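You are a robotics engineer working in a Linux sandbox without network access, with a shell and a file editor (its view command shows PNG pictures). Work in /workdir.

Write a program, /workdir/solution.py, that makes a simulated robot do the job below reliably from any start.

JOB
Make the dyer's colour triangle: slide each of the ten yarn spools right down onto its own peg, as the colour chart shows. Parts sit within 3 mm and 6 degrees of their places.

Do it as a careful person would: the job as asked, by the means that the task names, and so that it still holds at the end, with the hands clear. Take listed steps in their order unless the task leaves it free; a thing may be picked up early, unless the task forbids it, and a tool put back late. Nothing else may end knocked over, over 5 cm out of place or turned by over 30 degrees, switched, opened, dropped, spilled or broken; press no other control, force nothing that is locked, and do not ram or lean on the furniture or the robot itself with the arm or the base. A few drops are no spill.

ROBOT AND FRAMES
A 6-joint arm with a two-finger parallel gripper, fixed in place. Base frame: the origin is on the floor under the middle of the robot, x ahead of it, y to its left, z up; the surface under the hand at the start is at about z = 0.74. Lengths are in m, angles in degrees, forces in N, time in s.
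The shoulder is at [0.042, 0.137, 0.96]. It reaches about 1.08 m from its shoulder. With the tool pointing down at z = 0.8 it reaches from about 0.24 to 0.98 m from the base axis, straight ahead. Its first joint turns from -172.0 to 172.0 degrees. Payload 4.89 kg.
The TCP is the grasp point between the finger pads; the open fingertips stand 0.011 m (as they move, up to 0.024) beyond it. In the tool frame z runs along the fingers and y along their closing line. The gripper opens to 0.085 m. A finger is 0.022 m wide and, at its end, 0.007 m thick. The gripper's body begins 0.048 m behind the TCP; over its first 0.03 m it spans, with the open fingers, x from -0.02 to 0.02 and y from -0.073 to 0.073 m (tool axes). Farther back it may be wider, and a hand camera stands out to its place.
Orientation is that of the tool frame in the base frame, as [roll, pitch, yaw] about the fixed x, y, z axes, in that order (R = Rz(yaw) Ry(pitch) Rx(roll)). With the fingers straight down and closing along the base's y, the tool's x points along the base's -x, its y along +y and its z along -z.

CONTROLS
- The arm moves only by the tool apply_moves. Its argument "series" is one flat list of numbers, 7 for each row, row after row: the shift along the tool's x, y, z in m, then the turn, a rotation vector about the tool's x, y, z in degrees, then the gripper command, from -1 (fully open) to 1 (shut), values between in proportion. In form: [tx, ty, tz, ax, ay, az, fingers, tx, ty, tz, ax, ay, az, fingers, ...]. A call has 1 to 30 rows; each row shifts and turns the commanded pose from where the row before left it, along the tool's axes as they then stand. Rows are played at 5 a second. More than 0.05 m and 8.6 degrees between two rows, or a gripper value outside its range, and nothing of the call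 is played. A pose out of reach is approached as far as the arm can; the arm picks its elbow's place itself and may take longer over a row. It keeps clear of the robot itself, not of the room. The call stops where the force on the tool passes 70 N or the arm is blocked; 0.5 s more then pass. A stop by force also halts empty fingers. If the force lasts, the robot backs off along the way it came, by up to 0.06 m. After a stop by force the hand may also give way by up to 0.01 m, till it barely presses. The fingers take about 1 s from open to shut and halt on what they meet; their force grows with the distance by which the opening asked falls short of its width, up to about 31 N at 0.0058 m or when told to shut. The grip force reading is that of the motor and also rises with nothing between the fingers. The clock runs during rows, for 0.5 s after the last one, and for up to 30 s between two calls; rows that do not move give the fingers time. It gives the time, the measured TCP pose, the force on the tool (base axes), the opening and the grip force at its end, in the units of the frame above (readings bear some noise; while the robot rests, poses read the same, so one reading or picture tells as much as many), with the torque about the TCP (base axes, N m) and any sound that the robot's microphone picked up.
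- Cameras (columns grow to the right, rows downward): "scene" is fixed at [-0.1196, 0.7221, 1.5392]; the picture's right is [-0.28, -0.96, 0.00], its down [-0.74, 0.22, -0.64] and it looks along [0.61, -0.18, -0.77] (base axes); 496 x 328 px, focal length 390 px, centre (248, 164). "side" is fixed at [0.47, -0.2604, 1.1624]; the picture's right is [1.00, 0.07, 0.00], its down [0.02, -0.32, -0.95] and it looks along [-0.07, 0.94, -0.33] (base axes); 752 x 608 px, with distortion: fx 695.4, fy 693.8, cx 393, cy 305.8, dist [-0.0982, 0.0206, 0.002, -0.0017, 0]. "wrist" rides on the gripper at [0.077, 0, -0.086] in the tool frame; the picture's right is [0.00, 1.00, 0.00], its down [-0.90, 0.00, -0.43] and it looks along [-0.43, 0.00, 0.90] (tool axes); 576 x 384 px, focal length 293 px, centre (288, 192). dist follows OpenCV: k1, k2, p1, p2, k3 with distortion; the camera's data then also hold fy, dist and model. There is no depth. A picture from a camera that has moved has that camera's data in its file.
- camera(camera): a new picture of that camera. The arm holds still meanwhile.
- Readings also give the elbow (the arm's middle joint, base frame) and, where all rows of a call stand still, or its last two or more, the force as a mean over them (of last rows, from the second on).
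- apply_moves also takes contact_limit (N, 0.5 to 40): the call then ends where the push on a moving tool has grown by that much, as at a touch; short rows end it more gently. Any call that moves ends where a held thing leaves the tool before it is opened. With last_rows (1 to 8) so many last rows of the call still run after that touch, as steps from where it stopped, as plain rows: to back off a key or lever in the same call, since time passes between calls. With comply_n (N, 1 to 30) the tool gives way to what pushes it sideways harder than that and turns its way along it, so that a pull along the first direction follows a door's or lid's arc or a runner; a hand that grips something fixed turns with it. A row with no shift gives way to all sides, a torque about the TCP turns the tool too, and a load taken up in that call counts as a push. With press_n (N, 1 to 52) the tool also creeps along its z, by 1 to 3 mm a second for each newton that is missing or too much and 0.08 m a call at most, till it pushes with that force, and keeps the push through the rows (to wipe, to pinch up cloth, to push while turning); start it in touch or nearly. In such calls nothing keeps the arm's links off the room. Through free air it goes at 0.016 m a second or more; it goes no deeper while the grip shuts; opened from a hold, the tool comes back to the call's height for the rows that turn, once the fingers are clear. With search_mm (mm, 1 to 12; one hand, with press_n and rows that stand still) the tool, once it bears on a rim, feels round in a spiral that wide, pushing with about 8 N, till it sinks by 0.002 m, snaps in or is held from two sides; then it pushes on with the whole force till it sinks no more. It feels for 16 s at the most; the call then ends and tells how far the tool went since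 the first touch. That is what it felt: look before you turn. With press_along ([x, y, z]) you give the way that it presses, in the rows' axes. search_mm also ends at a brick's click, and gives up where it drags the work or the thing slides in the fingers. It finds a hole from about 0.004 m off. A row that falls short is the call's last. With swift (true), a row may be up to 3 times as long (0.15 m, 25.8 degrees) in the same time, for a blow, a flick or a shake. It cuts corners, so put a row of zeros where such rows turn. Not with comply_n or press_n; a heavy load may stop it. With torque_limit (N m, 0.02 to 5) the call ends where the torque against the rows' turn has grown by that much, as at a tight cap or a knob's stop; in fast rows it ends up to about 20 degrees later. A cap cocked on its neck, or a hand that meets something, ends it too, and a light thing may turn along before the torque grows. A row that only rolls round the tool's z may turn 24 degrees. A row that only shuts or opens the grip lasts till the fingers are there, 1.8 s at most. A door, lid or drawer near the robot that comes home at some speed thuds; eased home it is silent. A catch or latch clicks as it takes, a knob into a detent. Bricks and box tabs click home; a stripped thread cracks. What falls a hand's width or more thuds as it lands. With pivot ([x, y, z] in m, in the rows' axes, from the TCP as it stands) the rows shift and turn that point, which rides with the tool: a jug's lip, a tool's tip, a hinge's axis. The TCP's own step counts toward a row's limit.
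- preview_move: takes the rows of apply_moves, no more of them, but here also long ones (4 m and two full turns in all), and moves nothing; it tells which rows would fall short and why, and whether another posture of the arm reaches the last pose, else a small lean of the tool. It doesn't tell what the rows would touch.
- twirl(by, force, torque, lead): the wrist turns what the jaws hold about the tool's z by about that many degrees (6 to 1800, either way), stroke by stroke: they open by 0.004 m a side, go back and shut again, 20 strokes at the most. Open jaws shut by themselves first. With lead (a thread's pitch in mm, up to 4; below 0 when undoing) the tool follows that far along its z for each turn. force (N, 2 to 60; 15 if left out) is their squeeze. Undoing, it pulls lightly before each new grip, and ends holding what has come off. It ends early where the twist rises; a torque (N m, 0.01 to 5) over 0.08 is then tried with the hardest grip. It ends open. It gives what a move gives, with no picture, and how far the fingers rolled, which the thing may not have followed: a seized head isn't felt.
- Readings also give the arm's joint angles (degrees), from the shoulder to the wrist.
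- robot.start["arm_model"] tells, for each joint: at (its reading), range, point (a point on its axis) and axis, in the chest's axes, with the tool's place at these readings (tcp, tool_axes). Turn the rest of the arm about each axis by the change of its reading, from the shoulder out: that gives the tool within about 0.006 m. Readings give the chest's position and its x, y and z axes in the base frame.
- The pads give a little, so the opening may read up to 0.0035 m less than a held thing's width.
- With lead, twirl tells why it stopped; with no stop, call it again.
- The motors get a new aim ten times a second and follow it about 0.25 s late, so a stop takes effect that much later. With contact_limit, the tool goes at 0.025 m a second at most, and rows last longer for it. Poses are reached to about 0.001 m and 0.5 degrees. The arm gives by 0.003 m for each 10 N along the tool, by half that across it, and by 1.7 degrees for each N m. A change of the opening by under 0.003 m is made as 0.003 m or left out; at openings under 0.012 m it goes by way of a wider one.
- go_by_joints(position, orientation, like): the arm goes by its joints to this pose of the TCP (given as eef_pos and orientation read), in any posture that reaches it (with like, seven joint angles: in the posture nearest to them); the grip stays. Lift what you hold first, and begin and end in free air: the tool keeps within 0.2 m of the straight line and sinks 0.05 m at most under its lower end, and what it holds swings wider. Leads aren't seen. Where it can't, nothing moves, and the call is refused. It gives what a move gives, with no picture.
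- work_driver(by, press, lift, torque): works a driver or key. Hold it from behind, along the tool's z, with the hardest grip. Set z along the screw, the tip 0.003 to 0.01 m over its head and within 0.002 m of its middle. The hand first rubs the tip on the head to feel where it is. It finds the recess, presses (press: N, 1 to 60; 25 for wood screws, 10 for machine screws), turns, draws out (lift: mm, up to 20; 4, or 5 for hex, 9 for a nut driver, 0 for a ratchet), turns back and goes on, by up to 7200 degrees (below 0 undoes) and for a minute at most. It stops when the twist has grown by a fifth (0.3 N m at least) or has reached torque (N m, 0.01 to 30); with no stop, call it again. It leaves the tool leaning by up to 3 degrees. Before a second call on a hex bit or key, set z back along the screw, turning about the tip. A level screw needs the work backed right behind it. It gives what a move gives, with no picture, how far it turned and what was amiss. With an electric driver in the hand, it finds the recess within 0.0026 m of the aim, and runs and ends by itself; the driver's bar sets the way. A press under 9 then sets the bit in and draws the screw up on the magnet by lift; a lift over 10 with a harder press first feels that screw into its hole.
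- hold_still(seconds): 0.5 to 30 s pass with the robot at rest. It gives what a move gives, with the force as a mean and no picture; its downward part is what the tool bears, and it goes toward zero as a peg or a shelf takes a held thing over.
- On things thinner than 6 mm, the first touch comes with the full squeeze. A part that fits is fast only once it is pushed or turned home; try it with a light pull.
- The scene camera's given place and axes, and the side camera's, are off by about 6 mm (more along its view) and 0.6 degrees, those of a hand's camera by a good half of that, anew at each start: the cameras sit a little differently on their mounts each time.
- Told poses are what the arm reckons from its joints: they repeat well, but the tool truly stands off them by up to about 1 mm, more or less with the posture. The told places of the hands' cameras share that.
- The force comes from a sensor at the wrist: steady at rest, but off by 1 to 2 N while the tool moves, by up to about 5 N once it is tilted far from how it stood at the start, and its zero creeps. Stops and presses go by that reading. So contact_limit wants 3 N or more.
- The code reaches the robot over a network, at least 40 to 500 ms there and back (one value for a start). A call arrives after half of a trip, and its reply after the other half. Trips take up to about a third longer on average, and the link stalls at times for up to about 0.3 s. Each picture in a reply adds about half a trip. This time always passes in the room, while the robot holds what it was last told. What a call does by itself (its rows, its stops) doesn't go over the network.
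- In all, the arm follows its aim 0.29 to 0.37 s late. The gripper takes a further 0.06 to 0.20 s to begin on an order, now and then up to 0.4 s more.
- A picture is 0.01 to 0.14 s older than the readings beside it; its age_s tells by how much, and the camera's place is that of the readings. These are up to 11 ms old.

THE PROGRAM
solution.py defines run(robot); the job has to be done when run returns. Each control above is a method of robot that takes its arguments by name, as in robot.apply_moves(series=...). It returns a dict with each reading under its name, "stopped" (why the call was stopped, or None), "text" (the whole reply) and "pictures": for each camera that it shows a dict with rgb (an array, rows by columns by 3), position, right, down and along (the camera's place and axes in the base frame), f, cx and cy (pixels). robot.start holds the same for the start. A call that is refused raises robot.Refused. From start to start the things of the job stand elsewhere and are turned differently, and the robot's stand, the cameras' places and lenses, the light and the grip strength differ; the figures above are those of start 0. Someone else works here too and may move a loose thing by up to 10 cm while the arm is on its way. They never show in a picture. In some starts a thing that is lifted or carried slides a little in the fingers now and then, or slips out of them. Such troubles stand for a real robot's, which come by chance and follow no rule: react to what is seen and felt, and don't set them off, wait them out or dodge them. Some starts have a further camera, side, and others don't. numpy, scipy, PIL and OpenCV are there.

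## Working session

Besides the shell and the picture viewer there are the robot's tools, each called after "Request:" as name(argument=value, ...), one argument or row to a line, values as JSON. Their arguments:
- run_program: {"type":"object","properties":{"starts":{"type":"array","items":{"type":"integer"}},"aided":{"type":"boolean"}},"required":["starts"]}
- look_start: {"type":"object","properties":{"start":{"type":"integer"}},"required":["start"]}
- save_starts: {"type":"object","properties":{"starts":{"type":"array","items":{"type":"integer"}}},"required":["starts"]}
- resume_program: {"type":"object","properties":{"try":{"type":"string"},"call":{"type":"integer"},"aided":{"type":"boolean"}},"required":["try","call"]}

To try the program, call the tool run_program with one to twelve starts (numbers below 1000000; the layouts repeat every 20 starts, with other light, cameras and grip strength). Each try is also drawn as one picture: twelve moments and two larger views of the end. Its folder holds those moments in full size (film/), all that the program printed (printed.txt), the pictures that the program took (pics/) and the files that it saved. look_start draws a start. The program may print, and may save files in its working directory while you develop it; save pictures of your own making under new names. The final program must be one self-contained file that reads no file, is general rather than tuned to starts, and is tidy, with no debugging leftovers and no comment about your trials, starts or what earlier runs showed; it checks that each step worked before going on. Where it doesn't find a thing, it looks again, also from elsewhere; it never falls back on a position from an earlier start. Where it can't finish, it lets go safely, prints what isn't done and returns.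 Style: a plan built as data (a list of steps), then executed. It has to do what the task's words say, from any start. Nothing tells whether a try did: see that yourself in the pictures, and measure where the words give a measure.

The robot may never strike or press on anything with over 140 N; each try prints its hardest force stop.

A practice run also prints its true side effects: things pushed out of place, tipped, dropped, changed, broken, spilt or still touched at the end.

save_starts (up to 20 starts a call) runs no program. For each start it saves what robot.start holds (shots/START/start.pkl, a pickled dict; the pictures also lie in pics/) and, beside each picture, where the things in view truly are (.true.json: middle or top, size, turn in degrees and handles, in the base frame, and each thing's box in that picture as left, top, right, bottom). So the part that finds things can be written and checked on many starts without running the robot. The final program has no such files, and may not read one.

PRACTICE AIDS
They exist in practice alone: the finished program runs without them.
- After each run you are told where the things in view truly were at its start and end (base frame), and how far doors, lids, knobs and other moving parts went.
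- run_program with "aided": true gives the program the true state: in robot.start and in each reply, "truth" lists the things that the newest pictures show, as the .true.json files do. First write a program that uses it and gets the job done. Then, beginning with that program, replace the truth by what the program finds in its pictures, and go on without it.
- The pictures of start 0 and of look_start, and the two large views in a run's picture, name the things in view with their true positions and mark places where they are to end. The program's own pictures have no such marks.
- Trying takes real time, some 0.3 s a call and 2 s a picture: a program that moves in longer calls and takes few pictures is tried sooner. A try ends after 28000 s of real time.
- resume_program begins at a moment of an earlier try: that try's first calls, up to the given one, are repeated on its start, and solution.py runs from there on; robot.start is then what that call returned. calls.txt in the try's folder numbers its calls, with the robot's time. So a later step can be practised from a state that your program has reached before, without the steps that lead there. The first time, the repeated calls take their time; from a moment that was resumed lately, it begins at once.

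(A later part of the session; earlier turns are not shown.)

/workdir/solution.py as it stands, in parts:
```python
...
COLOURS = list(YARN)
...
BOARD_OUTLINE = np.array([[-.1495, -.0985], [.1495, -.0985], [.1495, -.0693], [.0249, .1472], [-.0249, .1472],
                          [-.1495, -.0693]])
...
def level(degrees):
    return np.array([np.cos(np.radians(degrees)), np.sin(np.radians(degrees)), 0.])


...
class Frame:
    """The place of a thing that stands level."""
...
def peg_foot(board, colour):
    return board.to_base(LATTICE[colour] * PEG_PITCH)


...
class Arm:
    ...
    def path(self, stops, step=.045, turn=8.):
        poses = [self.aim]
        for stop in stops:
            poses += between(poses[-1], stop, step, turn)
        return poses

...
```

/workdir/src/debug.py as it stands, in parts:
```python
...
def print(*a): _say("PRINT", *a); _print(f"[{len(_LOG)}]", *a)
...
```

Request:
run_program(
  starts=[3010,3131,3252,3373,3494,3615,3736,3857,3978,4099,4200,4323],
)

```text
start 3010: the program ran to its end; ended at 231 s after 201 calls; force stops 0; side effects: none; picture: runs/020_start3010/film.png
truly, at the start (base frame, m): triangle peg board middle [0.623, 0.015, 0.776], turned -90.0 degrees; yellow yarn spool middle [0.575, -0.277, 0.772], turned -67.0 degrees; gold yarn spool middle [0.516, 0.433, 0.763], turned 51.0 degrees; green yarn spool middle [0.675, -0.27, 0.772], turned 26.0 degrees; orange yarn spool middle [0.704, 0.228, 0.772], turned 56.0 degrees; brown yarn spool middle [0.715, -0.155, 0.772], turned 63.0 degrees; teal yarn spool middle [0.62, 0.22, 0.772], turned 164.0 degrees; red yarn spool middle [0.523, -0.178, 0.772], turned 111.0 degrees; pink yarn spool middle [0.675, 0.3, 0.772], turned -159.0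 degrees; purple yarn spool middle [0.52, 0.225, 0.772], turned 90.0 degrees; blue yarn spool middle [0.649, -0.186, 0.772], turned 71.0 degrees; black work board middle [0.62, 0.015, 0.744], turned -90.0 degrees; standing colour chart middle [0.89, 0.015, 0.873], turned -90.0 degrees
truly, at the end (base frame, m): triangle peg board middle [0.623, 0.015, 0.776], turned -90.0 degrees; yellow yarn spool middle [0.709, 0.015, 0.79], turned -40.0 degrees; gold yarn spool middle [0.654, 0.047, 0.79], turned 15.0 degrees; green yarn spool middle [0.654, -0.017, 0.79], turned 46.0 degrees; orange yarn spool middle [0.599, 0.079, 0.79], turned 45.0 degrees; brown yarn spool middle [0.599, 0.015, 0.79], turned 74.0 degrees; teal yarn spool middle [0.599, -0.049, 0.79], turned 139.0 degrees; red yarn spool middle [0.543, 0.111, 0.79], turned 142.0 degrees; pink yarn spool middle [0.543, 0.047, 0.79], turned -177.0 degrees; purple yarn spool middle [0.543, -0.017, 0.79], turned 65.0 degrees; blue yarn spool middle [0.543, -0.081, 0.79], turned 79.0 degrees; black work board middle [0.62, 0.015, 0.744], turned -90.0 degrees; standing colour chart middle [0.89, 0.015, 0.873], turned -90.0 degrees
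place teal: the teal spool left the fingers
All ten spools sit on their pegs.

start 3131: the program ran to its end; ended at 220 s after 189 calls; force stops 0; side effects: none; picture: runs/020_start3131/film.png
truly, at the start (base frame, m): triangle peg board middle [0.536, 0.487, 0.776], turned -45.0 degrees; yellow yarn spool middle [0.7, 0.24, 0.772], turned -3.0 degrees; gold yarn spool middle [0.167, 0.711, 0.763], turned -98.0 degrees; green yarn spool middle [0.774, 0.322, 0.772], turned 71.0 degrees; orange yarn spool middle [0.481, 0.672, 0.772], turned -77.0 degrees; brown yarn spool middle [0.738, 0.393, 0.772], turned 38.0 degrees; teal yarn spool middle [0.389, 0.629, 0.772], turned -151.0 degrees; red yarn spool middle [0.612, 0.265, 0.772], turned -40.0 degrees; pink yarn spool middle [0.342, 0.708, 0.772], turned 0.0 degrees; purple yarn spool middle [0.327, 0.542, 0.772], turned -49.0 degrees; blue yarn spool middle [0.663, 0.337, 0.772], turned 0.0 degrees
truly, at the end (base frame, m): triangle peg board middle [0.537, 0.487, 0.776], turned -45.0 degrees; yellow yarn spool middle [0.598, 0.549, 0.79], turned 21.0 degrees; gold yarn spool middle [0.535, 0.532, 0.79], turned -131.0 degrees; green yarn spool middle [0.581, 0.487, 0.79], turned 88.0 degrees; orange yarn spool middle [0.474, 0.516, 0.79], turned -84.0 degrees; brown yarn spool middle [0.519, 0.47, 0.79], turned 52.0 degrees; teal yarn spool middle [0.565, 0.425, 0.79], turned -173.0 degrees; red yarn spool middle [0.412, 0.499, 0.79], turned -13.0 degrees; pink yarn spool middle [0.457, 0.454, 0.79], turned -19.0 degrees; purple yarn spool middle [0.503, 0.409, 0.79], turned -69.0 degrees; blue yarn spool middle [0.548, 0.364, 0.79], turned -7.0 degrees; black work board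 middle [0.534, 0.484, 0.744], turned -45.0 degrees; standing colour chart middle [0.725, 0.675, 0.873], turned -45.0 degrees
All ten spools sit on their pegs.

start 3252: the program ran to its end; ended at 211 s after 188 calls; force stops 0; side effects: none; picture: runs/020_start3252/film.png
truly, at the start (base frame, m): triangle peg board middle [0.623, 0.015, 0.776], turned -90.0 degrees; yellow yarn spool middle [0.565, -0.275, 0.772], turned -48.0 degrees; gold yarn spool middle [0.551, 0.33, 0.772], turned -144.0 degrees; green yarn spool middle [0.699, -0.277, 0.772], turned -158.0 degrees; orange yarn spool middle [0.722, 0.243, 0.772], turned -76.0 degrees; brown yarn spool middle [0.715, -0.155, 0.772], turned 63.0 degrees; teal yarn spool middle [0.615, 0.235, 0.772], turned 83.0 degrees; red yarn spool middle [0.536, -0.188, 0.772], turned -152.0 degrees; pink yarn spool middle [0.649, 0.306, 0.772], turned -15.0 degrees; purple yarn spool middle [0.52, 0.225, 0.772], turned 90.0 degrees; blue yarn spool middle [0.62, -0.19, 0.772], turned -11.0 degrees; black work board middle [0.62, 0.015, 0.744], turned -90.0 degrees; standing colour chart middle [0.89, 0.015, 0.873], turned -90.0 degrees
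truly, at the end (base frame, m): triangle peg board middle [0.624, 0.015, 0.776], turned -90.0 degrees; yellow yarn spool middle [0.71, 0.015, 0.79], turned -21.0 degrees; gold yarn spool middle [0.655, 0.047, 0.79], turned -171.0 degrees; green yarn spool middle [0.655, -0.017, 0.79], turned -137.0 degrees; orange yarn spool middle [0.6, 0.079, 0.79], turned -87.0 degrees; brown yarn spool middle [0.599, 0.015, 0.79], turned 76.0 degrees; teal yarn spool middle [0.599, -0.049, 0.79], turned 57.0 degrees; red yarn spool middle [0.544, 0.111, 0.79], turned -121.0 degrees; pink yarn spool middle [0.544, 0.047, 0.79], turned -34.0 degrees; purple yarn spool middle [0.545, -0.017, 0.79], turned 65.0 degrees; blue yarn spool middle [0.544, -0.081, 0.79], turned -3.0 degrees; black work board middle [0.62, 0.015, 0.744], turned -90.0 degrees; standing colour chart middle [0.89, 0.015, 0.873], turned -90.0 degrees
All ten spools sit on their pegs.

start 3373: the program ran to its end; ended at 333 s after 210 calls; force stops 0; side effects: none; picture: runs/020_start3373/film.png
truly, at the start (base frame, m): triangle peg board middle [0.624, 0.215, 0.776], turned -90.0 degrees; yellow yarn spool middle [0.586, -0.119, 0.772], turned -144.0 degrees; gold yarn spool middle [0.565, 0.594, 0.756], turned 178.0 degrees; green yarn spool middle [0.675, -0.07, 0.772], turned 26.0 degrees; orange yarn spool middle [0.715, 0.385, 0.772], turned -122.0 degrees; brown yarn spool middle [0.715, -0.011, 0.772], turned -155.0 degrees; teal yarn spool middle [0.614, 0.44, 0.772], turned -165.0 degrees; red yarn spool middle [0.54, 0.021, 0.772], turned 71.0 degrees; pink yarn spool middle [0.702, 0.506, 0.772], turned 180.0 degrees; purple yarn spool middle [0.52, 0.425, 0.772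], turned 90.0 degrees; blue yarn spool middle [0.62, 0.01, 0.772], turned -11.0 degrees; black work board middle [0.62, 0.215, 0.744], turned -90.0 degrees
truly, at the end (base frame, m): triangle peg board middle [0.624, 0.215, 0.776], turned -90.0 degrees; yellow yarn spool middle [0.711, 0.215, 0.79], turned -116.0 degrees; gold yarn spool middle [0.655, 0.247, 0.79], turned 123.0 degrees; green yarn spool middle [0.654, 0.183, 0.79], turned 48.0 degrees; orange yarn spool middle [0.599, 0.279, 0.79], turned -125.0 degrees; brown yarn spool middle [0.599, 0.215, 0.79], turned -134.0 degrees; teal yarn spool middle [0.599, 0.152, 0.79], turned 173.0 degrees; red yarn spool middle [0.544, 0.311, 0.79], turned 98.0 degrees; pink yarn spool middle [0.544, 0.248, 0.79], turned 168.0 degrees; purple yarn spool middle [0.544, 0.183, 0.79], turned 69.0 degrees; blue yarn spool middle [0.544, 0.119, 0.79], turned 1.0 degrees; black work board middle [0.62, 0.215, 0.744], turned -90.0 degrees; standing colour chart middle [0.89, 0.215, 0.873], turned -90.0 degrees
All ten spools sit on their pegs.

start 3494: the program ran to its end; ended at 241 s after 193 calls; force stops 0; side effects: none; picture: runs/020_start3494/film.png
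truly, at the start (base frame, m): triangle peg board middle [0.536, 0.558, 0.776], turned -45.0 degrees; yellow yarn spool middle [0.713, 0.323, 0.772], turned -70.0 degrees; gold yarn spool middle [0.27, 0.728, 0.772], turned 36.0 degrees; green yarn spool middle [0.752, 0.371, 0.772], turned -4.0 degrees; orange yarn spool middle [0.438, 0.759, 0.772], turned -53.0 degrees; brown yarn spool middle [0.738, 0.484, 0.772], turned 82.0 degrees; teal yarn spool middle [0.37, 0.692, 0.772], turned 5.0 degrees; red yarn spool middle [0.612, 0.336, 0.772], turned -40.0 degrees; pink yarn spool middle [0.354, 0.764, 0.772], turned 69.0 degrees; purple yarn spool middle [0.315, 0.633, 0.772], turned 135.0 degrees; blue yarn spool middle [0.679, 0.41, 0.772], turned 34.0 degrees
truly, at the end (base frame, m): triangle peg board middle [0.537, 0.559, 0.776], turned -45.0 degrees; yellow yarn spool middle [0.598, 0.621, 0.79], turned -48.0 degrees; gold yarn spool middle [0.536, 0.604, 0.79], turned 15.0 degrees; green yarn spool middle [0.581, 0.559, 0.79], turned 13.0 degrees; orange yarn spool middle [0.474, 0.588, 0.79], turned -61.0 degrees; brown yarn spool middle [0.52, 0.542, 0.79], turned 96.0 degrees; teal yarn spool middle [0.565, 0.497, 0.79], turned -16.0 degrees; red yarn spool middle [0.413, 0.571, 0.79], turned -15.0 degrees; pink yarn spool middle [0.458, 0.526, 0.79], turned 52.0 degrees; purple yarn spool middle [0.503, 0.481, 0.79], turned 115.0 degrees; blue yarn spool middle [0.549, 0.435, 0.79], turned 41.0 degrees; black work board middle [0.534, 0.555, 0.744], turned -45.0 degrees; standing colour chart middle [0.725, 0.746, 0.873], turned -45.0 degrees
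All ten spools sit on their pegs.

start 3615: the program ran to its end; ended at 264 s after 190 calls; force stops 0; side effects: none; picture: runs/020_start3615/film.png
truly, at the start (base frame, m): triangle peg board middle [0.624, -0.035, 0.776], turned -90.0 degrees; yellow yarn spool middle [0.554, -0.305, 0.772], turned -158.0 degrees; gold yarn spool middle [0.494, 0.363, 0.763], turned 157.0 degrees; green yarn spool middle [0.675, -0.32, 0.772], turned 26.0 degrees; orange yarn spool middle [0.702, 0.161, 0.772], turned 70.0 degrees; brown yarn spool middle [0.693, -0.23, 0.772], turned -150.0 degrees; teal yarn spool middle [0.62, 0.17, 0.772], turned 164.0 degrees; red yarn spool middle [0.52, -0.245, 0.772], turned -85.0 degrees; pink yarn spool middle [0.734, 0.231, 0.772], turned 120.0 degrees; purple yarn spool middle [0.52, 0.175, 0.772], turned 90.0 degrees; blue yarn spool middle [0.62, -0.24, 0.772], turned -11.0 degrees; black work board middle [0.62, -0.035, 0.744], turned -90.0 degrees
truly, at the end (base frame, m): triangle peg board middle [0.624, -0.035, 0.776], turned -90.0 degrees; yellow yarn spool middle [0.711, -0.035, 0.79], turned -145.0 degrees; gold yarn spool middle [0.656, -0.003, 0.79], turned 120.0 degrees; green yarn spool middle [0.656, -0.067, 0.79], turned 46.0 degrees; orange yarn spool middle [0.6, 0.029, 0.79], turned 66.0 degrees; brown yarn spool middle [0.6, -0.035, 0.79], turned -135.0 degrees; teal yarn spool middle [0.601, -0.099, 0.79], turned 135.0 degrees; red yarn spool middle [0.545, 0.061, 0.79], turned -53.0 degrees; pink yarn spool middle [0.545, -0.003, 0.79], turned 102.0 degrees; purple yarn spool middle [0.545, -0.067, 0.79], turned 65.0 degrees; blue yarn spool middle [0.545, -0.131, 0.79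], turned -3.0 degrees; black work board middle [0.62, -0.035, 0.744], turned -90.0 degrees; standing colour chart middle [0.895, -0.052, 0.873], turned -90.0 degrees
All ten spools sit on their pegs.

start 3736: the program ran to its end; ended at 240 s after 188 calls; force stops 0; side effects: none; picture: runs/020_start3736/film.png
truly, at the start (base frame, m): triangle peg board middle [0.572, 0.451, 0.776], turned -45.0 degrees; yellow yarn spool middle [0.727, 0.221, 0.772], turned -92.0 degrees; gold yarn spool middle [0.301, 0.631, 0.772], turned -40.0 degrees; green yarn spool middle [0.81, 0.286, 0.772], turned 71.0 degrees; orange yarn spool middle [0.478, 0.639, 0.772], turned 162.0 degrees; brown yarn spool middle [0.757, 0.396, 0.772], turned 108.0 degrees; teal yarn spool middle [0.4, 0.602, 0.772], turned -31.0 degrees; red yarn spool middle [0.647, 0.23, 0.772], turned -40.0 degrees; pink yarn spool middle [0.465, 0.711, 0.772], turned 173.0 degrees; purple yarn spool middle [0.35, 0.527, 0.772], turned 135.0 degrees; blue yarn spool middle [0.74, 0.322, 0.772], turned -11.0 degrees; black work board middle [0.569, 0.449, 0.744], turned -45.0 degrees
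truly, at the end (base frame, m): triangle peg board middle [0.572, 0.452, 0.776], turned -45.0 degrees; yellow yarn spool middle [0.634, 0.513, 0.79], turned -70.0 degrees; gold yarn spool middle [0.572, 0.496, 0.79], turned -64.0 degrees; green yarn spool middle [0.617, 0.451, 0.79], turned 88.0 degrees; orange yarn spool middle [0.51, 0.48, 0.79], turned 152.0 degrees; brown yarn spool middle [0.555, 0.435, 0.79], turned 118.0 degrees; teal yarn spool middle [0.601, 0.39, 0.79], turned -54.0 degrees; red yarn spool middle [0.448, 0.463, 0.79], turned -14.0 degrees; pink yarn spool middle [0.494, 0.418, 0.79], turned 157.0 degrees; purple yarn spool middle [0.539, 0.373, 0.79], turned 113.0 degrees; blue yarn spool middle [0.584, 0.327, 0.79], turned -6.0 degrees; black work board middle [0.569, 0.449, 0.744], turned -45.0 degrees; standing colour chart middle [0.76, 0.64, 0.873], turned -45.0 degrees
All ten spools sit on their pegs.

start 3857: the program ran to its end; ended at 314 s after 243 calls; force stops 0; side effects: none; picture: runs/020_start3857/film.png
truly, at the start (base frame, m): triangle peg board middle [0.572, 0.381, 0.776], turned -45.0 degrees; yellow yarn spool middle [0.735, 0.134, 0.772], turned -3.0 degrees; gold yarn spool middle [0.3, 0.529, 0.772], turned 120.0 degrees; green yarn spool middle [0.78, 0.206, 0.772], turned -123.0 degrees; orange yarn spool middle [0.505, 0.594, 0.772], turned 141.0 degrees; brown yarn spool middle [0.782, 0.331, 0.772], turned -124.0 degrees; teal yarn spool middle [0.408, 0.491, 0.772], turned -73.0 degrees; red yarn spool middle [0.647, 0.159, 0.772], turned -40.0 degrees; pink yarn spool middle [0.372, 0.602, 0.772], turned 156.0 degrees; purple yarn spool middle [0.35, 0.456, 0.772], turned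 135.0 degrees; blue yarn spool middle [0.711, 0.218, 0.772], turned 84.0 degrees; black work board middle [0.569, 0.378, 0.744], turned -45.0 degrees
truly, at the end (base frame, m): triangle peg board middle [0.572, 0.381, 0.776], turned -45.0 degrees; yellow yarn spool middle [0.633, 0.443, 0.79], turned 22.0 degrees; gold yarn spool middle [0.571, 0.426, 0.79], turned 97.0 degrees; green yarn spool middle [0.617, 0.38, 0.79], turned -106.0 degrees; orange yarn spool middle [0.509, 0.409, 0.79], turned 130.0 degrees; brown yarn spool middle [0.555, 0.365, 0.79], turned -112.0 degrees; teal yarn spool middle [0.6, 0.319, 0.79], turned -95.0 degrees; red yarn spool middle [0.448, 0.393, 0.79], turned -22.0 degrees; pink yarn spool middle [0.493, 0.348, 0.79], turned 133.0 degrees; purple yarn spool middle [0.538, 0.303, 0.79], turned -163.0 degrees; blue yarn spool middle [0.584, 0.257, 0.79], turned 91.0 degrees; black work board middle [0.569, 0.378, 0.744], turned -45.0 degrees; standing colour chart middle [0.76, 0.569, 0.873], turned -45.0 degrees
place purple: the purple spool left the fingers
All ten spools sit on their pegs.

start 3978: the program ran to its end; ended at 211 s after 188 calls; force stops 0; side effects: none; picture: runs/020_start3978/film.png
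truly, at the start (base frame, m): triangle peg board middle [0.501, 0.522, 0.776], turned -45.0 degrees; yellow yarn spool middle [0.668, 0.305, 0.772], turned 146.0 degrees; gold yarn spool middle [0.226, 0.707, 0.772], turned -59.0 degrees; green yarn spool middle [0.739, 0.357, 0.772], turned 71.0 degrees; orange yarn spool middle [0.445, 0.707, 0.772], turned -77.0 degrees; brown yarn spool middle [0.731, 0.447, 0.772], turned 123.0 degrees; teal yarn spool middle [0.368, 0.643, 0.772], turned -131.0 degrees; red yarn spool middle [0.576, 0.301, 0.772], turned -40.0 degrees; pink yarn spool middle [0.402, 0.746, 0.772], turned 106.0 degrees; purple yarn spool middle [0.279, 0.598, 0.772], turned 135.0 degrees; blue yarn spool middle [0.629, 0.367, 0.772], turned -122.0 degrees; black work board middle [0.499, 0.52, 0.744], turned -45.0 degrees
truly, at the end (base frame, m): triangle peg board middle [0.501, 0.522, 0.776], turned -45.0 degrees; yellow yarn spool middle [0.562, 0.583, 0.79], turned 168.0 degrees; gold yarn spool middle [0.5, 0.566, 0.79], turned -83.0 degrees; green yarn spool middle [0.546, 0.522, 0.79], turned 88.0 degrees; orange yarn spool middle [0.439, 0.55, 0.79], turned -113.0 degrees; brown yarn spool middle [0.484, 0.505, 0.79], turned 138.0 degrees; teal yarn spool middle [0.529, 0.46, 0.79], turned -150.0 degrees; red yarn spool middle [0.377, 0.533, 0.79], turned -13.0 degrees; pink yarn spool middle [0.422, 0.488, 0.79], turned 93.0 degrees; purple yarn spool middle [0.467, 0.443, 0.79], turned 114.0 degrees; blue yarn spool middle [0.512, 0.398, 0.79], turned -114.0 degrees; black work board middle [0.499, 0.52, 0.744], turned -45.0 degrees; standing colour chart middle [0.703, 0.706, 0.873], turned -45.0 degrees
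All ten spools sit on their pegs.

start 4099: the program ran to its end; ended at 217 s after 192 calls; force stops 0; side effects: none; picture: runs/020_start4099/film.png
truly, at the start (base frame, m): triangle peg board middle [0.536, 0.558, 0.776], turned -45.0 degrees; yellow yarn spool middle [0.742, 0.31, 0.772], turned 140.0 degrees; gold yarn spool middle [0.29, 0.721, 0.772], turned 172.0 degrees; green yarn spool middle [0.75, 0.444, 0.772], turned -85.0 degrees; orange yarn spool middle [0.434, 0.817, 0.772], turned -79.0 degrees; brown yarn spool middle [0.721, 0.502, 0.772], turned 108.0 degrees; teal yarn spool middle [0.389, 0.7, 0.772], turned -151.0 degrees; red yarn spool middle [0.612, 0.336, 0.772], turned -40.0 degrees; pink yarn spool middle [0.371, 0.795, 0.772], turned -114.0 degrees; purple yarn spool middle [0.316, 0.651, 0.772], turned -19.0 degrees; blue yarn spool middle [0.668, 0.429, 0.772], turned 114.0 degrees
truly, at the end (base frame, m): triangle peg board middle [0.537, 0.558, 0.776], turned -45.0 degrees; yellow yarn spool middle [0.598, 0.62, 0.79], turned 163.0 degrees; gold yarn spool middle [0.537, 0.603, 0.79], turned 153.0 degrees; green yarn spool middle [0.582, 0.558, 0.79], turned -41.0 degrees; orange yarn spool middle [0.475, 0.587, 0.79], turned -90.0 degrees; brown yarn spool middle [0.52, 0.542, 0.79], turned 119.0 degrees; teal yarn spool middle [0.565, 0.496, 0.79], turned -173.0 degrees; red yarn spool middle [0.413, 0.57, 0.79], turned -15.0 degrees; pink yarn spool middle [0.458, 0.525, 0.79], turned -131.0 degrees; purple yarn spool middle [0.504, 0.48, 0.79], turned -30.0 degrees; blue yarn spool middle [0.549, 0.434, 0.79], turned 110.0 degrees; black work board middle [0.534, 0.555, 0.744], turned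 -45.0 degrees; standing colour chart middle [0.725, 0.746, 0.873], turned -45.0 degrees
All ten spools sit on their pegs.

start 4200: the program ran to its end; ended at 251 s after 209 calls; force stops 0; side effects: none; picture: runs/020_start4200/film.png
truly, at the start (base frame, m): triangle peg board middle [0.501, 0.593, 0.776], turned -45.0 degrees; yellow yarn spool middle [0.665, 0.346, 0.772], turned -3.0 degrees; gold yarn spool middle [0.231, 0.764, 0.772], turned 96.0 degrees; green yarn spool middle [0.703, 0.475, 0.772], turned 65.0 degrees; orange yarn spool middle [0.388, 0.859, 0.772], turned -85.0 degrees; brown yarn spool middle [0.686, 0.537, 0.772], turned 108.0 degrees; teal yarn spool middle [0.352, 0.713, 0.772], turned 133.0 degrees; red yarn spool middle [0.577, 0.383, 0.772], turned 123.0 degrees; pink yarn spool middle [0.336, 0.831, 0.772], turned -114.0 degrees; purple yarn spool middle [0.279, 0.668, 0.772], turned 135.0 degrees; blue yarn spool middle [0.626, 0.449, 0.772], turned -149.0 degrees; black work board middle [0.499, 0.59, 0.744], turned -45.0 degrees
truly, at the end (base frame, m): triangle peg board middle [0.5, 0.592, 0.776], turned -45.0 degrees; yellow yarn spool middle [0.561, 0.653, 0.79], turned 11.0 degrees; gold yarn spool middle [0.5, 0.636, 0.79], turned 75.0 degrees; green yarn spool middle [0.545, 0.591, 0.79], turned 79.0 degrees; orange yarn spool middle [0.438, 0.62, 0.79], turned -96.0 degrees; brown yarn spool middle [0.483, 0.575, 0.79], turned 120.0 degrees; teal yarn spool middle [0.528, 0.53, 0.79], turned 114.0 degrees; red yarn spool middle [0.376, 0.603, 0.79], turned 147.0 degrees; pink yarn spool middle [0.421, 0.558, 0.79], turned -129.0 degrees; purple yarn spool middle [0.467,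 0.513, 0.79], turned 115.0 degrees; blue yarn spool middle [0.512, 0.468, 0.79], turned -137.0 degrees; black work board middle [0.499, 0.59, 0.744], turned -45.0 degrees; standing colour chart middle [0.689, 0.782, 0.873], turned -45.0 degrees
All ten spools sit on their pegs.

start 4323: the program ran to its end; ended at 260 s after 210 calls; force stops 0; side effects: none; picture: runs/020_start4323/film.png
truly, at the start (base frame, m): triangle peg board middle [0.624, 0.015, 0.776], turned -90.0 degrees; yellow yarn spool middle [0.566, -0.255, 0.772], turned 64.0 degrees; gold yarn spool middle [0.541, 0.394, 0.756], turned 179.0 degrees; green yarn spool middle [0.692, -0.264, 0.772], turned 38.0 degrees; orange yarn spool middle [0.715, 0.222, 0.772], turned -143.0 degrees; brown yarn spool middle [0.712, -0.194, 0.772], turned 42.0 degrees; teal yarn spool middle [0.597, 0.214, 0.772], turned -19.0 degrees; red yarn spool middle [0.52, -0.195, 0.772], turned -85.0 degrees; pink yarn spool middle [0.64, 0.3, 0.772], turned -51.0 degrees; purple yarn spool middle [0.52, 0.225, 0.772], turned 90.0 degrees; blue yarn spool middle [0.605, -0.173, 0.772], turned -158.0 degrees
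truly, at the end (base frame, m): triangle peg board middle [0.624, 0.015, 0.776], turned -90.0 degrees; yellow yarn spool middle [0.711, 0.014, 0.79], turned 89.0 degrees; gold yarn spool middle [0.655, 0.046, 0.79], turned 58.0 degrees; green yarn spool middle [0.656, -0.018, 0.79], turned 58.0 degrees; orange yarn spool middle [0.601, 0.078, 0.79], turned -153.0 degrees; brown yarn spool middle [0.6, 0.015, 0.79], turned 59.0 degrees; teal yarn spool middle [0.6, -0.049, 0.79], turned -43.0 degrees; red yarn spool middle [0.545, 0.111, 0.79], turned -53.0 degrees; pink yarn spool middle [0.545, 0.047, 0.79], turned -71.0 degrees; purple yarn spool middle [0.545, -0.017, 0.79], turned 65.0 degrees; blue yarn spool middle [0.544, -0.082, 0.79], turned -151.0 degrees; black work board middle [0.62, 0.015, 0.744], turned -90.0 degrees; standing colour chart middle [0.89, 0.015, 0.873], turned -90.0 degrees
All ten spools sit on their pegs.
```

```bash
cd /workdir && cat > tmp/verify.py <<'EOF'
import sys; sys.path.insert(0,'/workdir')
from solution import *
E={3010:"623 15 -90|709 15|654 47|654 -17|599 79|599 15|599 -49|543 111|543 47|543 -17|543 -81",
3131:"537 487 -45|598 549|535 532|581 487|474 516|519 470|565 425|412 499|457 454|503 409|548 364",
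3252:"624 15 -90|710 15|655 47|655 -17|600 79|599 15|599 -49|544 111|544 47|545 -17|544 -81",
3373:"624 215 -90|711 215|655 247|654 183|599 279|599 215|599 152|544 311|544 248|544 183|544 119",
3494:"537 559 -45|598 621|536 604|581 559|474 588|520 542|565 497|413 571|458 526|503 481|549 435",
3615:"624 -35 -90|711 -35|656 -3|656 -67|600 29|600 -35|601 -99|545 61|545 -3|545 -67|545 -131",
3736:"572 452 -45|634 513|572 496|617 451|510 480|555 435|601 390|448 463|494 418|539 373|584 327",
3857:"572 381 -45|633 443|571 426|617 380|509 409|555 365|600 319|448 393|493 348|538 303|584 257",
3978:"501 522 -45|562 583|500 566|546 522|439 550|484 505|529 460|377 533|422 488|467 443|512 398",
4099:"537 558 -45|598 620|537 603|582 558|475 587|520 542|565 496|413 570|458 525|504 480|549 434",
4200:"500 592 -45|561 653|500 636|545 591|438 620|483 575|528 530|376 603|421 558|467 513|512 468",
4323:"624 15 -90|711 14|655 46|656 -18|601 78|600 15|600 -49|545 111|545 47|545 -17|544 -82"}
mid=(BOARD_OUTLINE[:,1].min()+BOARD_OUTLINE[:,1].max())/2
for s,t in E.items():
    p=[np.array(x.split(),float) for x in t.split('|')]; b=Frame(*(p[0][:2]/1000-mid*level(p[0][2]+90)[:2]),.767,p[0][2])
    print(s,'worst offset mm',round(max(np.linalg.norm(peg_foot(b,c)[:2]*1000-q) for c,q in zip(COLOURS,p[1:])),1))
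EOF
python3 tmp/verify.py
```

```text
3010 worst offset mm 0.5
3131 worst offset mm 1.4
3252 worst offset mm 0.8
3373 worst offset mm 1.2
3494 worst offset mm 1.1
3615 worst offset mm 1.4
3736 worst offset mm 1.1
3857 worst offset mm 1.2
3978 worst offset mm 0.8
4099 worst offset mm 1.3
4200 worst offset mm 0.9
4323 worst offset mm 1.7
```

View /workdir/runs/020_start3857/film.png

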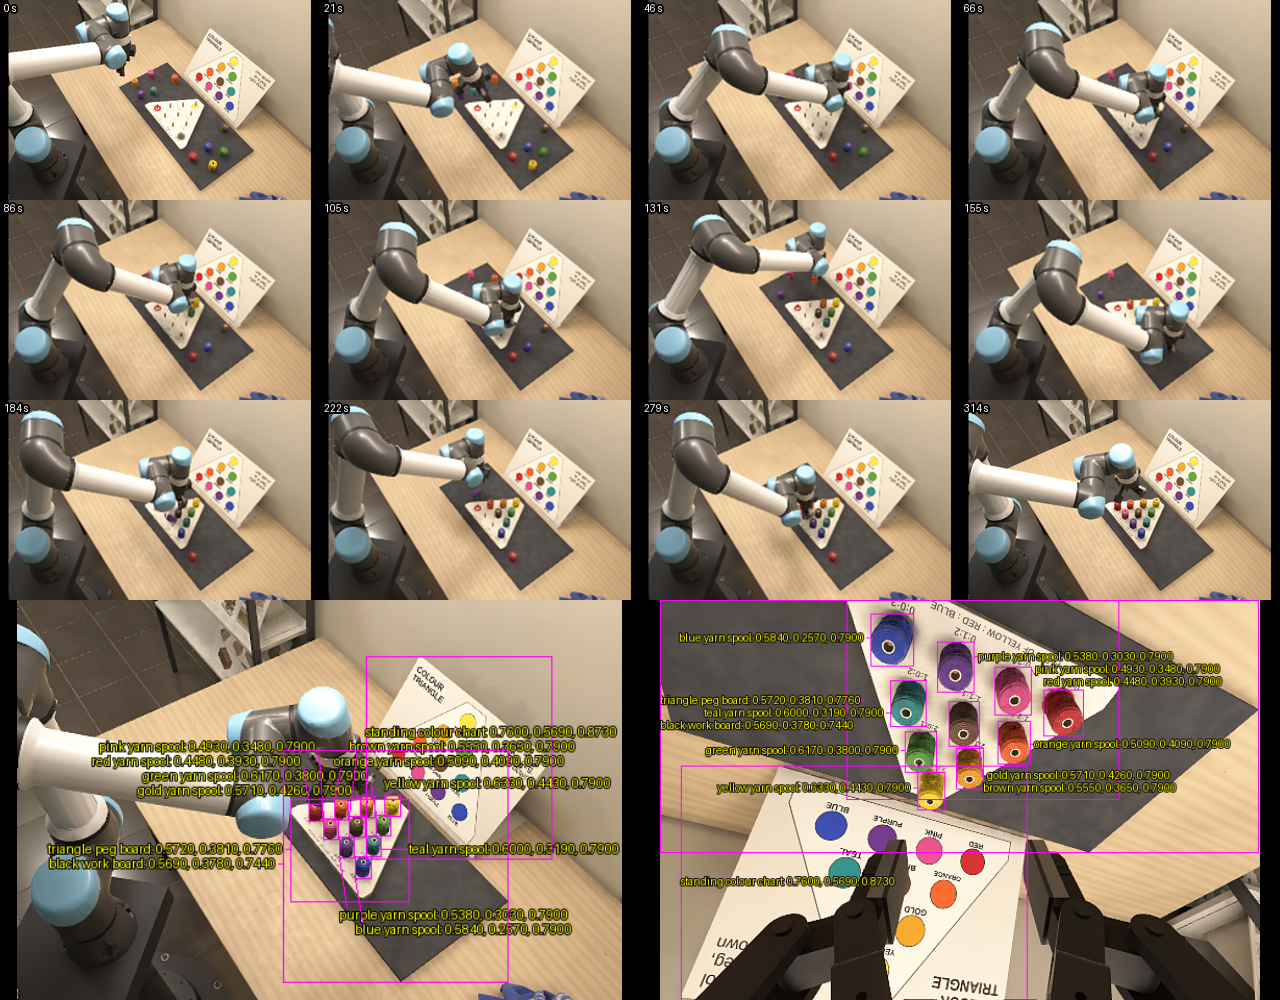

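View /workdir/runs/020_start3010/film.png

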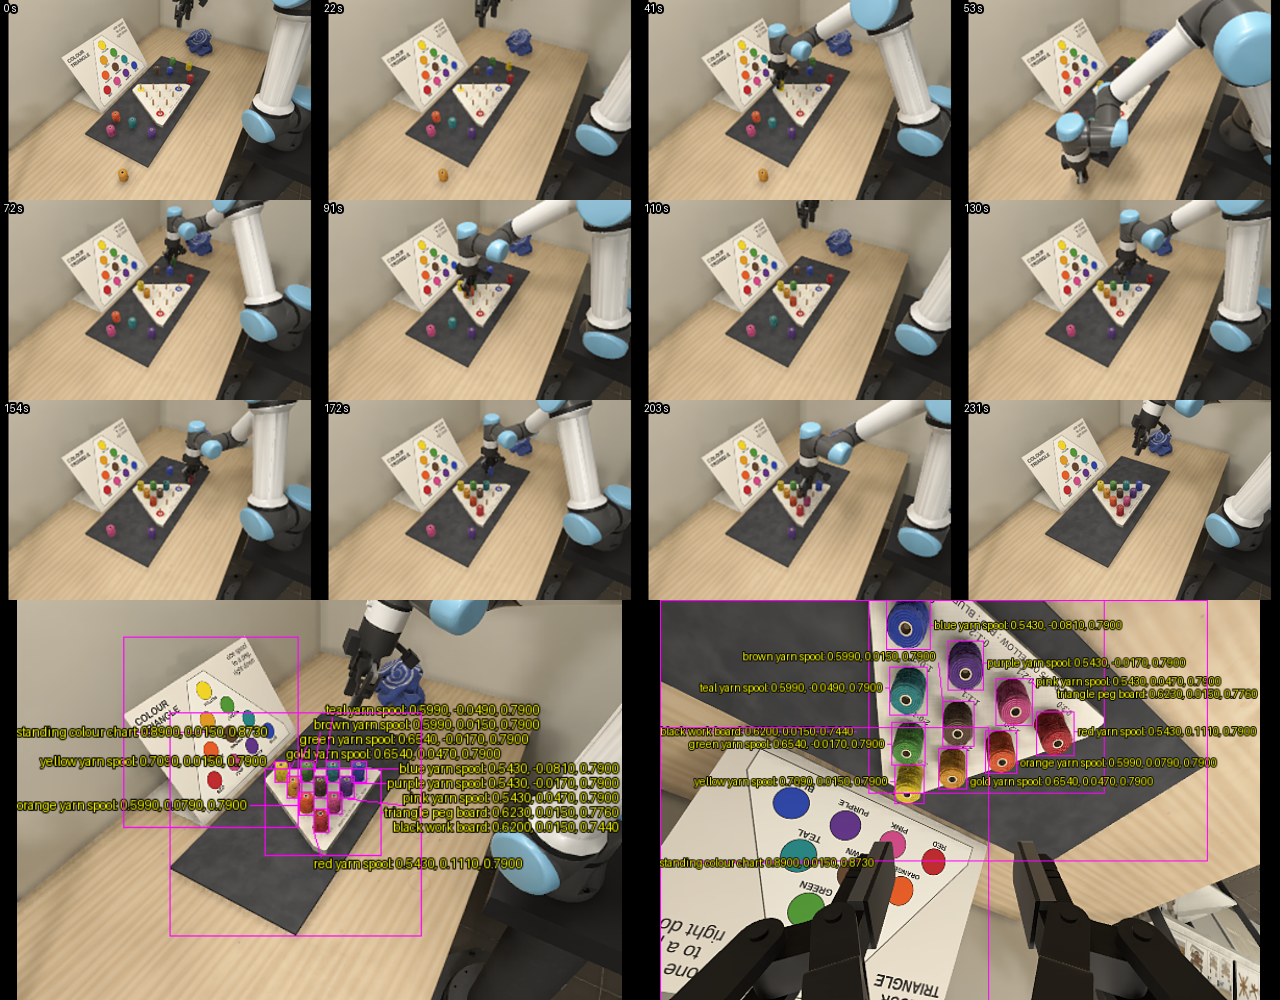

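```bash
cd /workdir && for s in 3131 4200 4099 3494; do echo $s; awk '{c=$4; printf "%s", (c=="camera"?"c":c=="preview_move"?" p":"m")}' runs/020_start$s/calls.txt; echo; done; for s in 563 805 1168; do echo $s; awk '{c=$4; printf "%s", (c=="camera"?"c":c=="preview_move"?" p":"m")}' runs/018_start$s/calls.txt; echo; done
```

```text
3131
 pmc pmc pmc pmc pmc pmc pmcmmcm pmcmcmmmc pmcmmcm pmcmcmmmc pmcmmcm pmcmcmmmc pmcmmcm pmcmcmmmc pmcmmcm pmcmcmmmc pmcmmcm pmcmcmmmc pmcmmcm pmcmcmmmc pmcmmcm pmcmcmmmmc pmcmmcm pmcmcmmmc pmcmmcm pmcmcmmmc pmc pmc pmcm
4200
 pmc pmc p pmc p pmc pmc pmc pmcmmcm pmcmcmmmc pmcmmcm pmcmcmmmc pmcmmcm pmcmcmmmc p p p p p p p p p p p p pmcmmcm pmcmcmmmmc pmcmmcm pmcmcmmmc pmcmmcm pmcmcmmmc pmcmmcm pmcmcmmmc pmcmmcm pmcmcmmmc pmcmmcm pmcmcmmmc pmcmmcm pmc pmc pmcmcmmmc pmc pmc pmcm
4099
 pmc pmc p pmc p pmc pmc pmc pmcmmcm pmcmcmmmc pmcmmcm pmcmcmmmmc pmcmmcm pmcmcmmmc pmcmmcm pmcmcmmmc pmcmmcm pmcmcmmmc pmcmmcm pmcmcmmmc pmcmmcm pmcmcmmmc pmcmmcm pmcmcmmmc pmcmmcm pmcmcmmmmc pmcmmcm pmcmcmmmc pmc pmc pmcm
3494
 pmc pmc pmc p pmc pmc pmc pmcmmcm pmcmcmmmc pmcmmcm pmcmcmmmmc pmcmmcm pmcmcmmmc pmcmmcm pmcmcmmmmc pmcmmcm pmcmcmmmc pmcmmcm pmcmcmmmc pmcmmcm pmcmcmmmmc pmcmmcm pmcmcmmmmc pmcmmcm pmcmcmmmc pmcmmcm pmcmcmmmc pmc pmc pmcm
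563
 pmc pmc pmc pmc pmc pmc pmcmmcm pmcmcmmmc pmcmmcm pmcmcmmmc pmcmmcm pmcmcmmmc pmcmmcmm pmc pmcmmcm pmcmcmmmc pmcmmcm pmcmcmmmmc pmcmmcm pmcmcmmmc pmcmmcm pmcmcmmmc pmcmmcm pmcmcmmmc pmcmmcm pmcmcmmmc pmc pmc pmc pmcmmcm pmmmm pmcmmcm pmcmcmmmc pmc pmc pmcm
805
 pmc pmc pmc pmc pmc pmc pmcmmcm pmcmcmmmc pmcmmcmm pmc pmcmmcm pmcmcmmmc pmcmmcm pmcmcmmmc pmcmmcm pmcmcmmmc pmcmmcm pmcmcmmmc pmcmmcm pmcmcmmmc pmcmmcm pmcmcmmmc pmcmmcm pmcmcmmmc pmcmmcm pmcmcmmmc pmcmmcm pmcmcmmmc pmc pmc pmcm
1168
 pmc pmc pmc pmc pmc pmc pmcmmcmm pmc pmcmmcm pmcmcmmmc pmcmmcm pmcmcmmmc pmcmmcm pmcmcmmmc pmcmmcm pmcmcmmmc pmcmmcm pmcmcmmmc pmcmmcm pmcmcmmmc pmcmmcm pm pmc pmc pmc pmc pmcmmcm pmmmm pmcmmcm pmcmcmmmc pmcmmcm pmcmcmmmc pmcmmcm pmcmcmmmc pmcmmcm pmcmcmmmc pmc pmc pmcm
```

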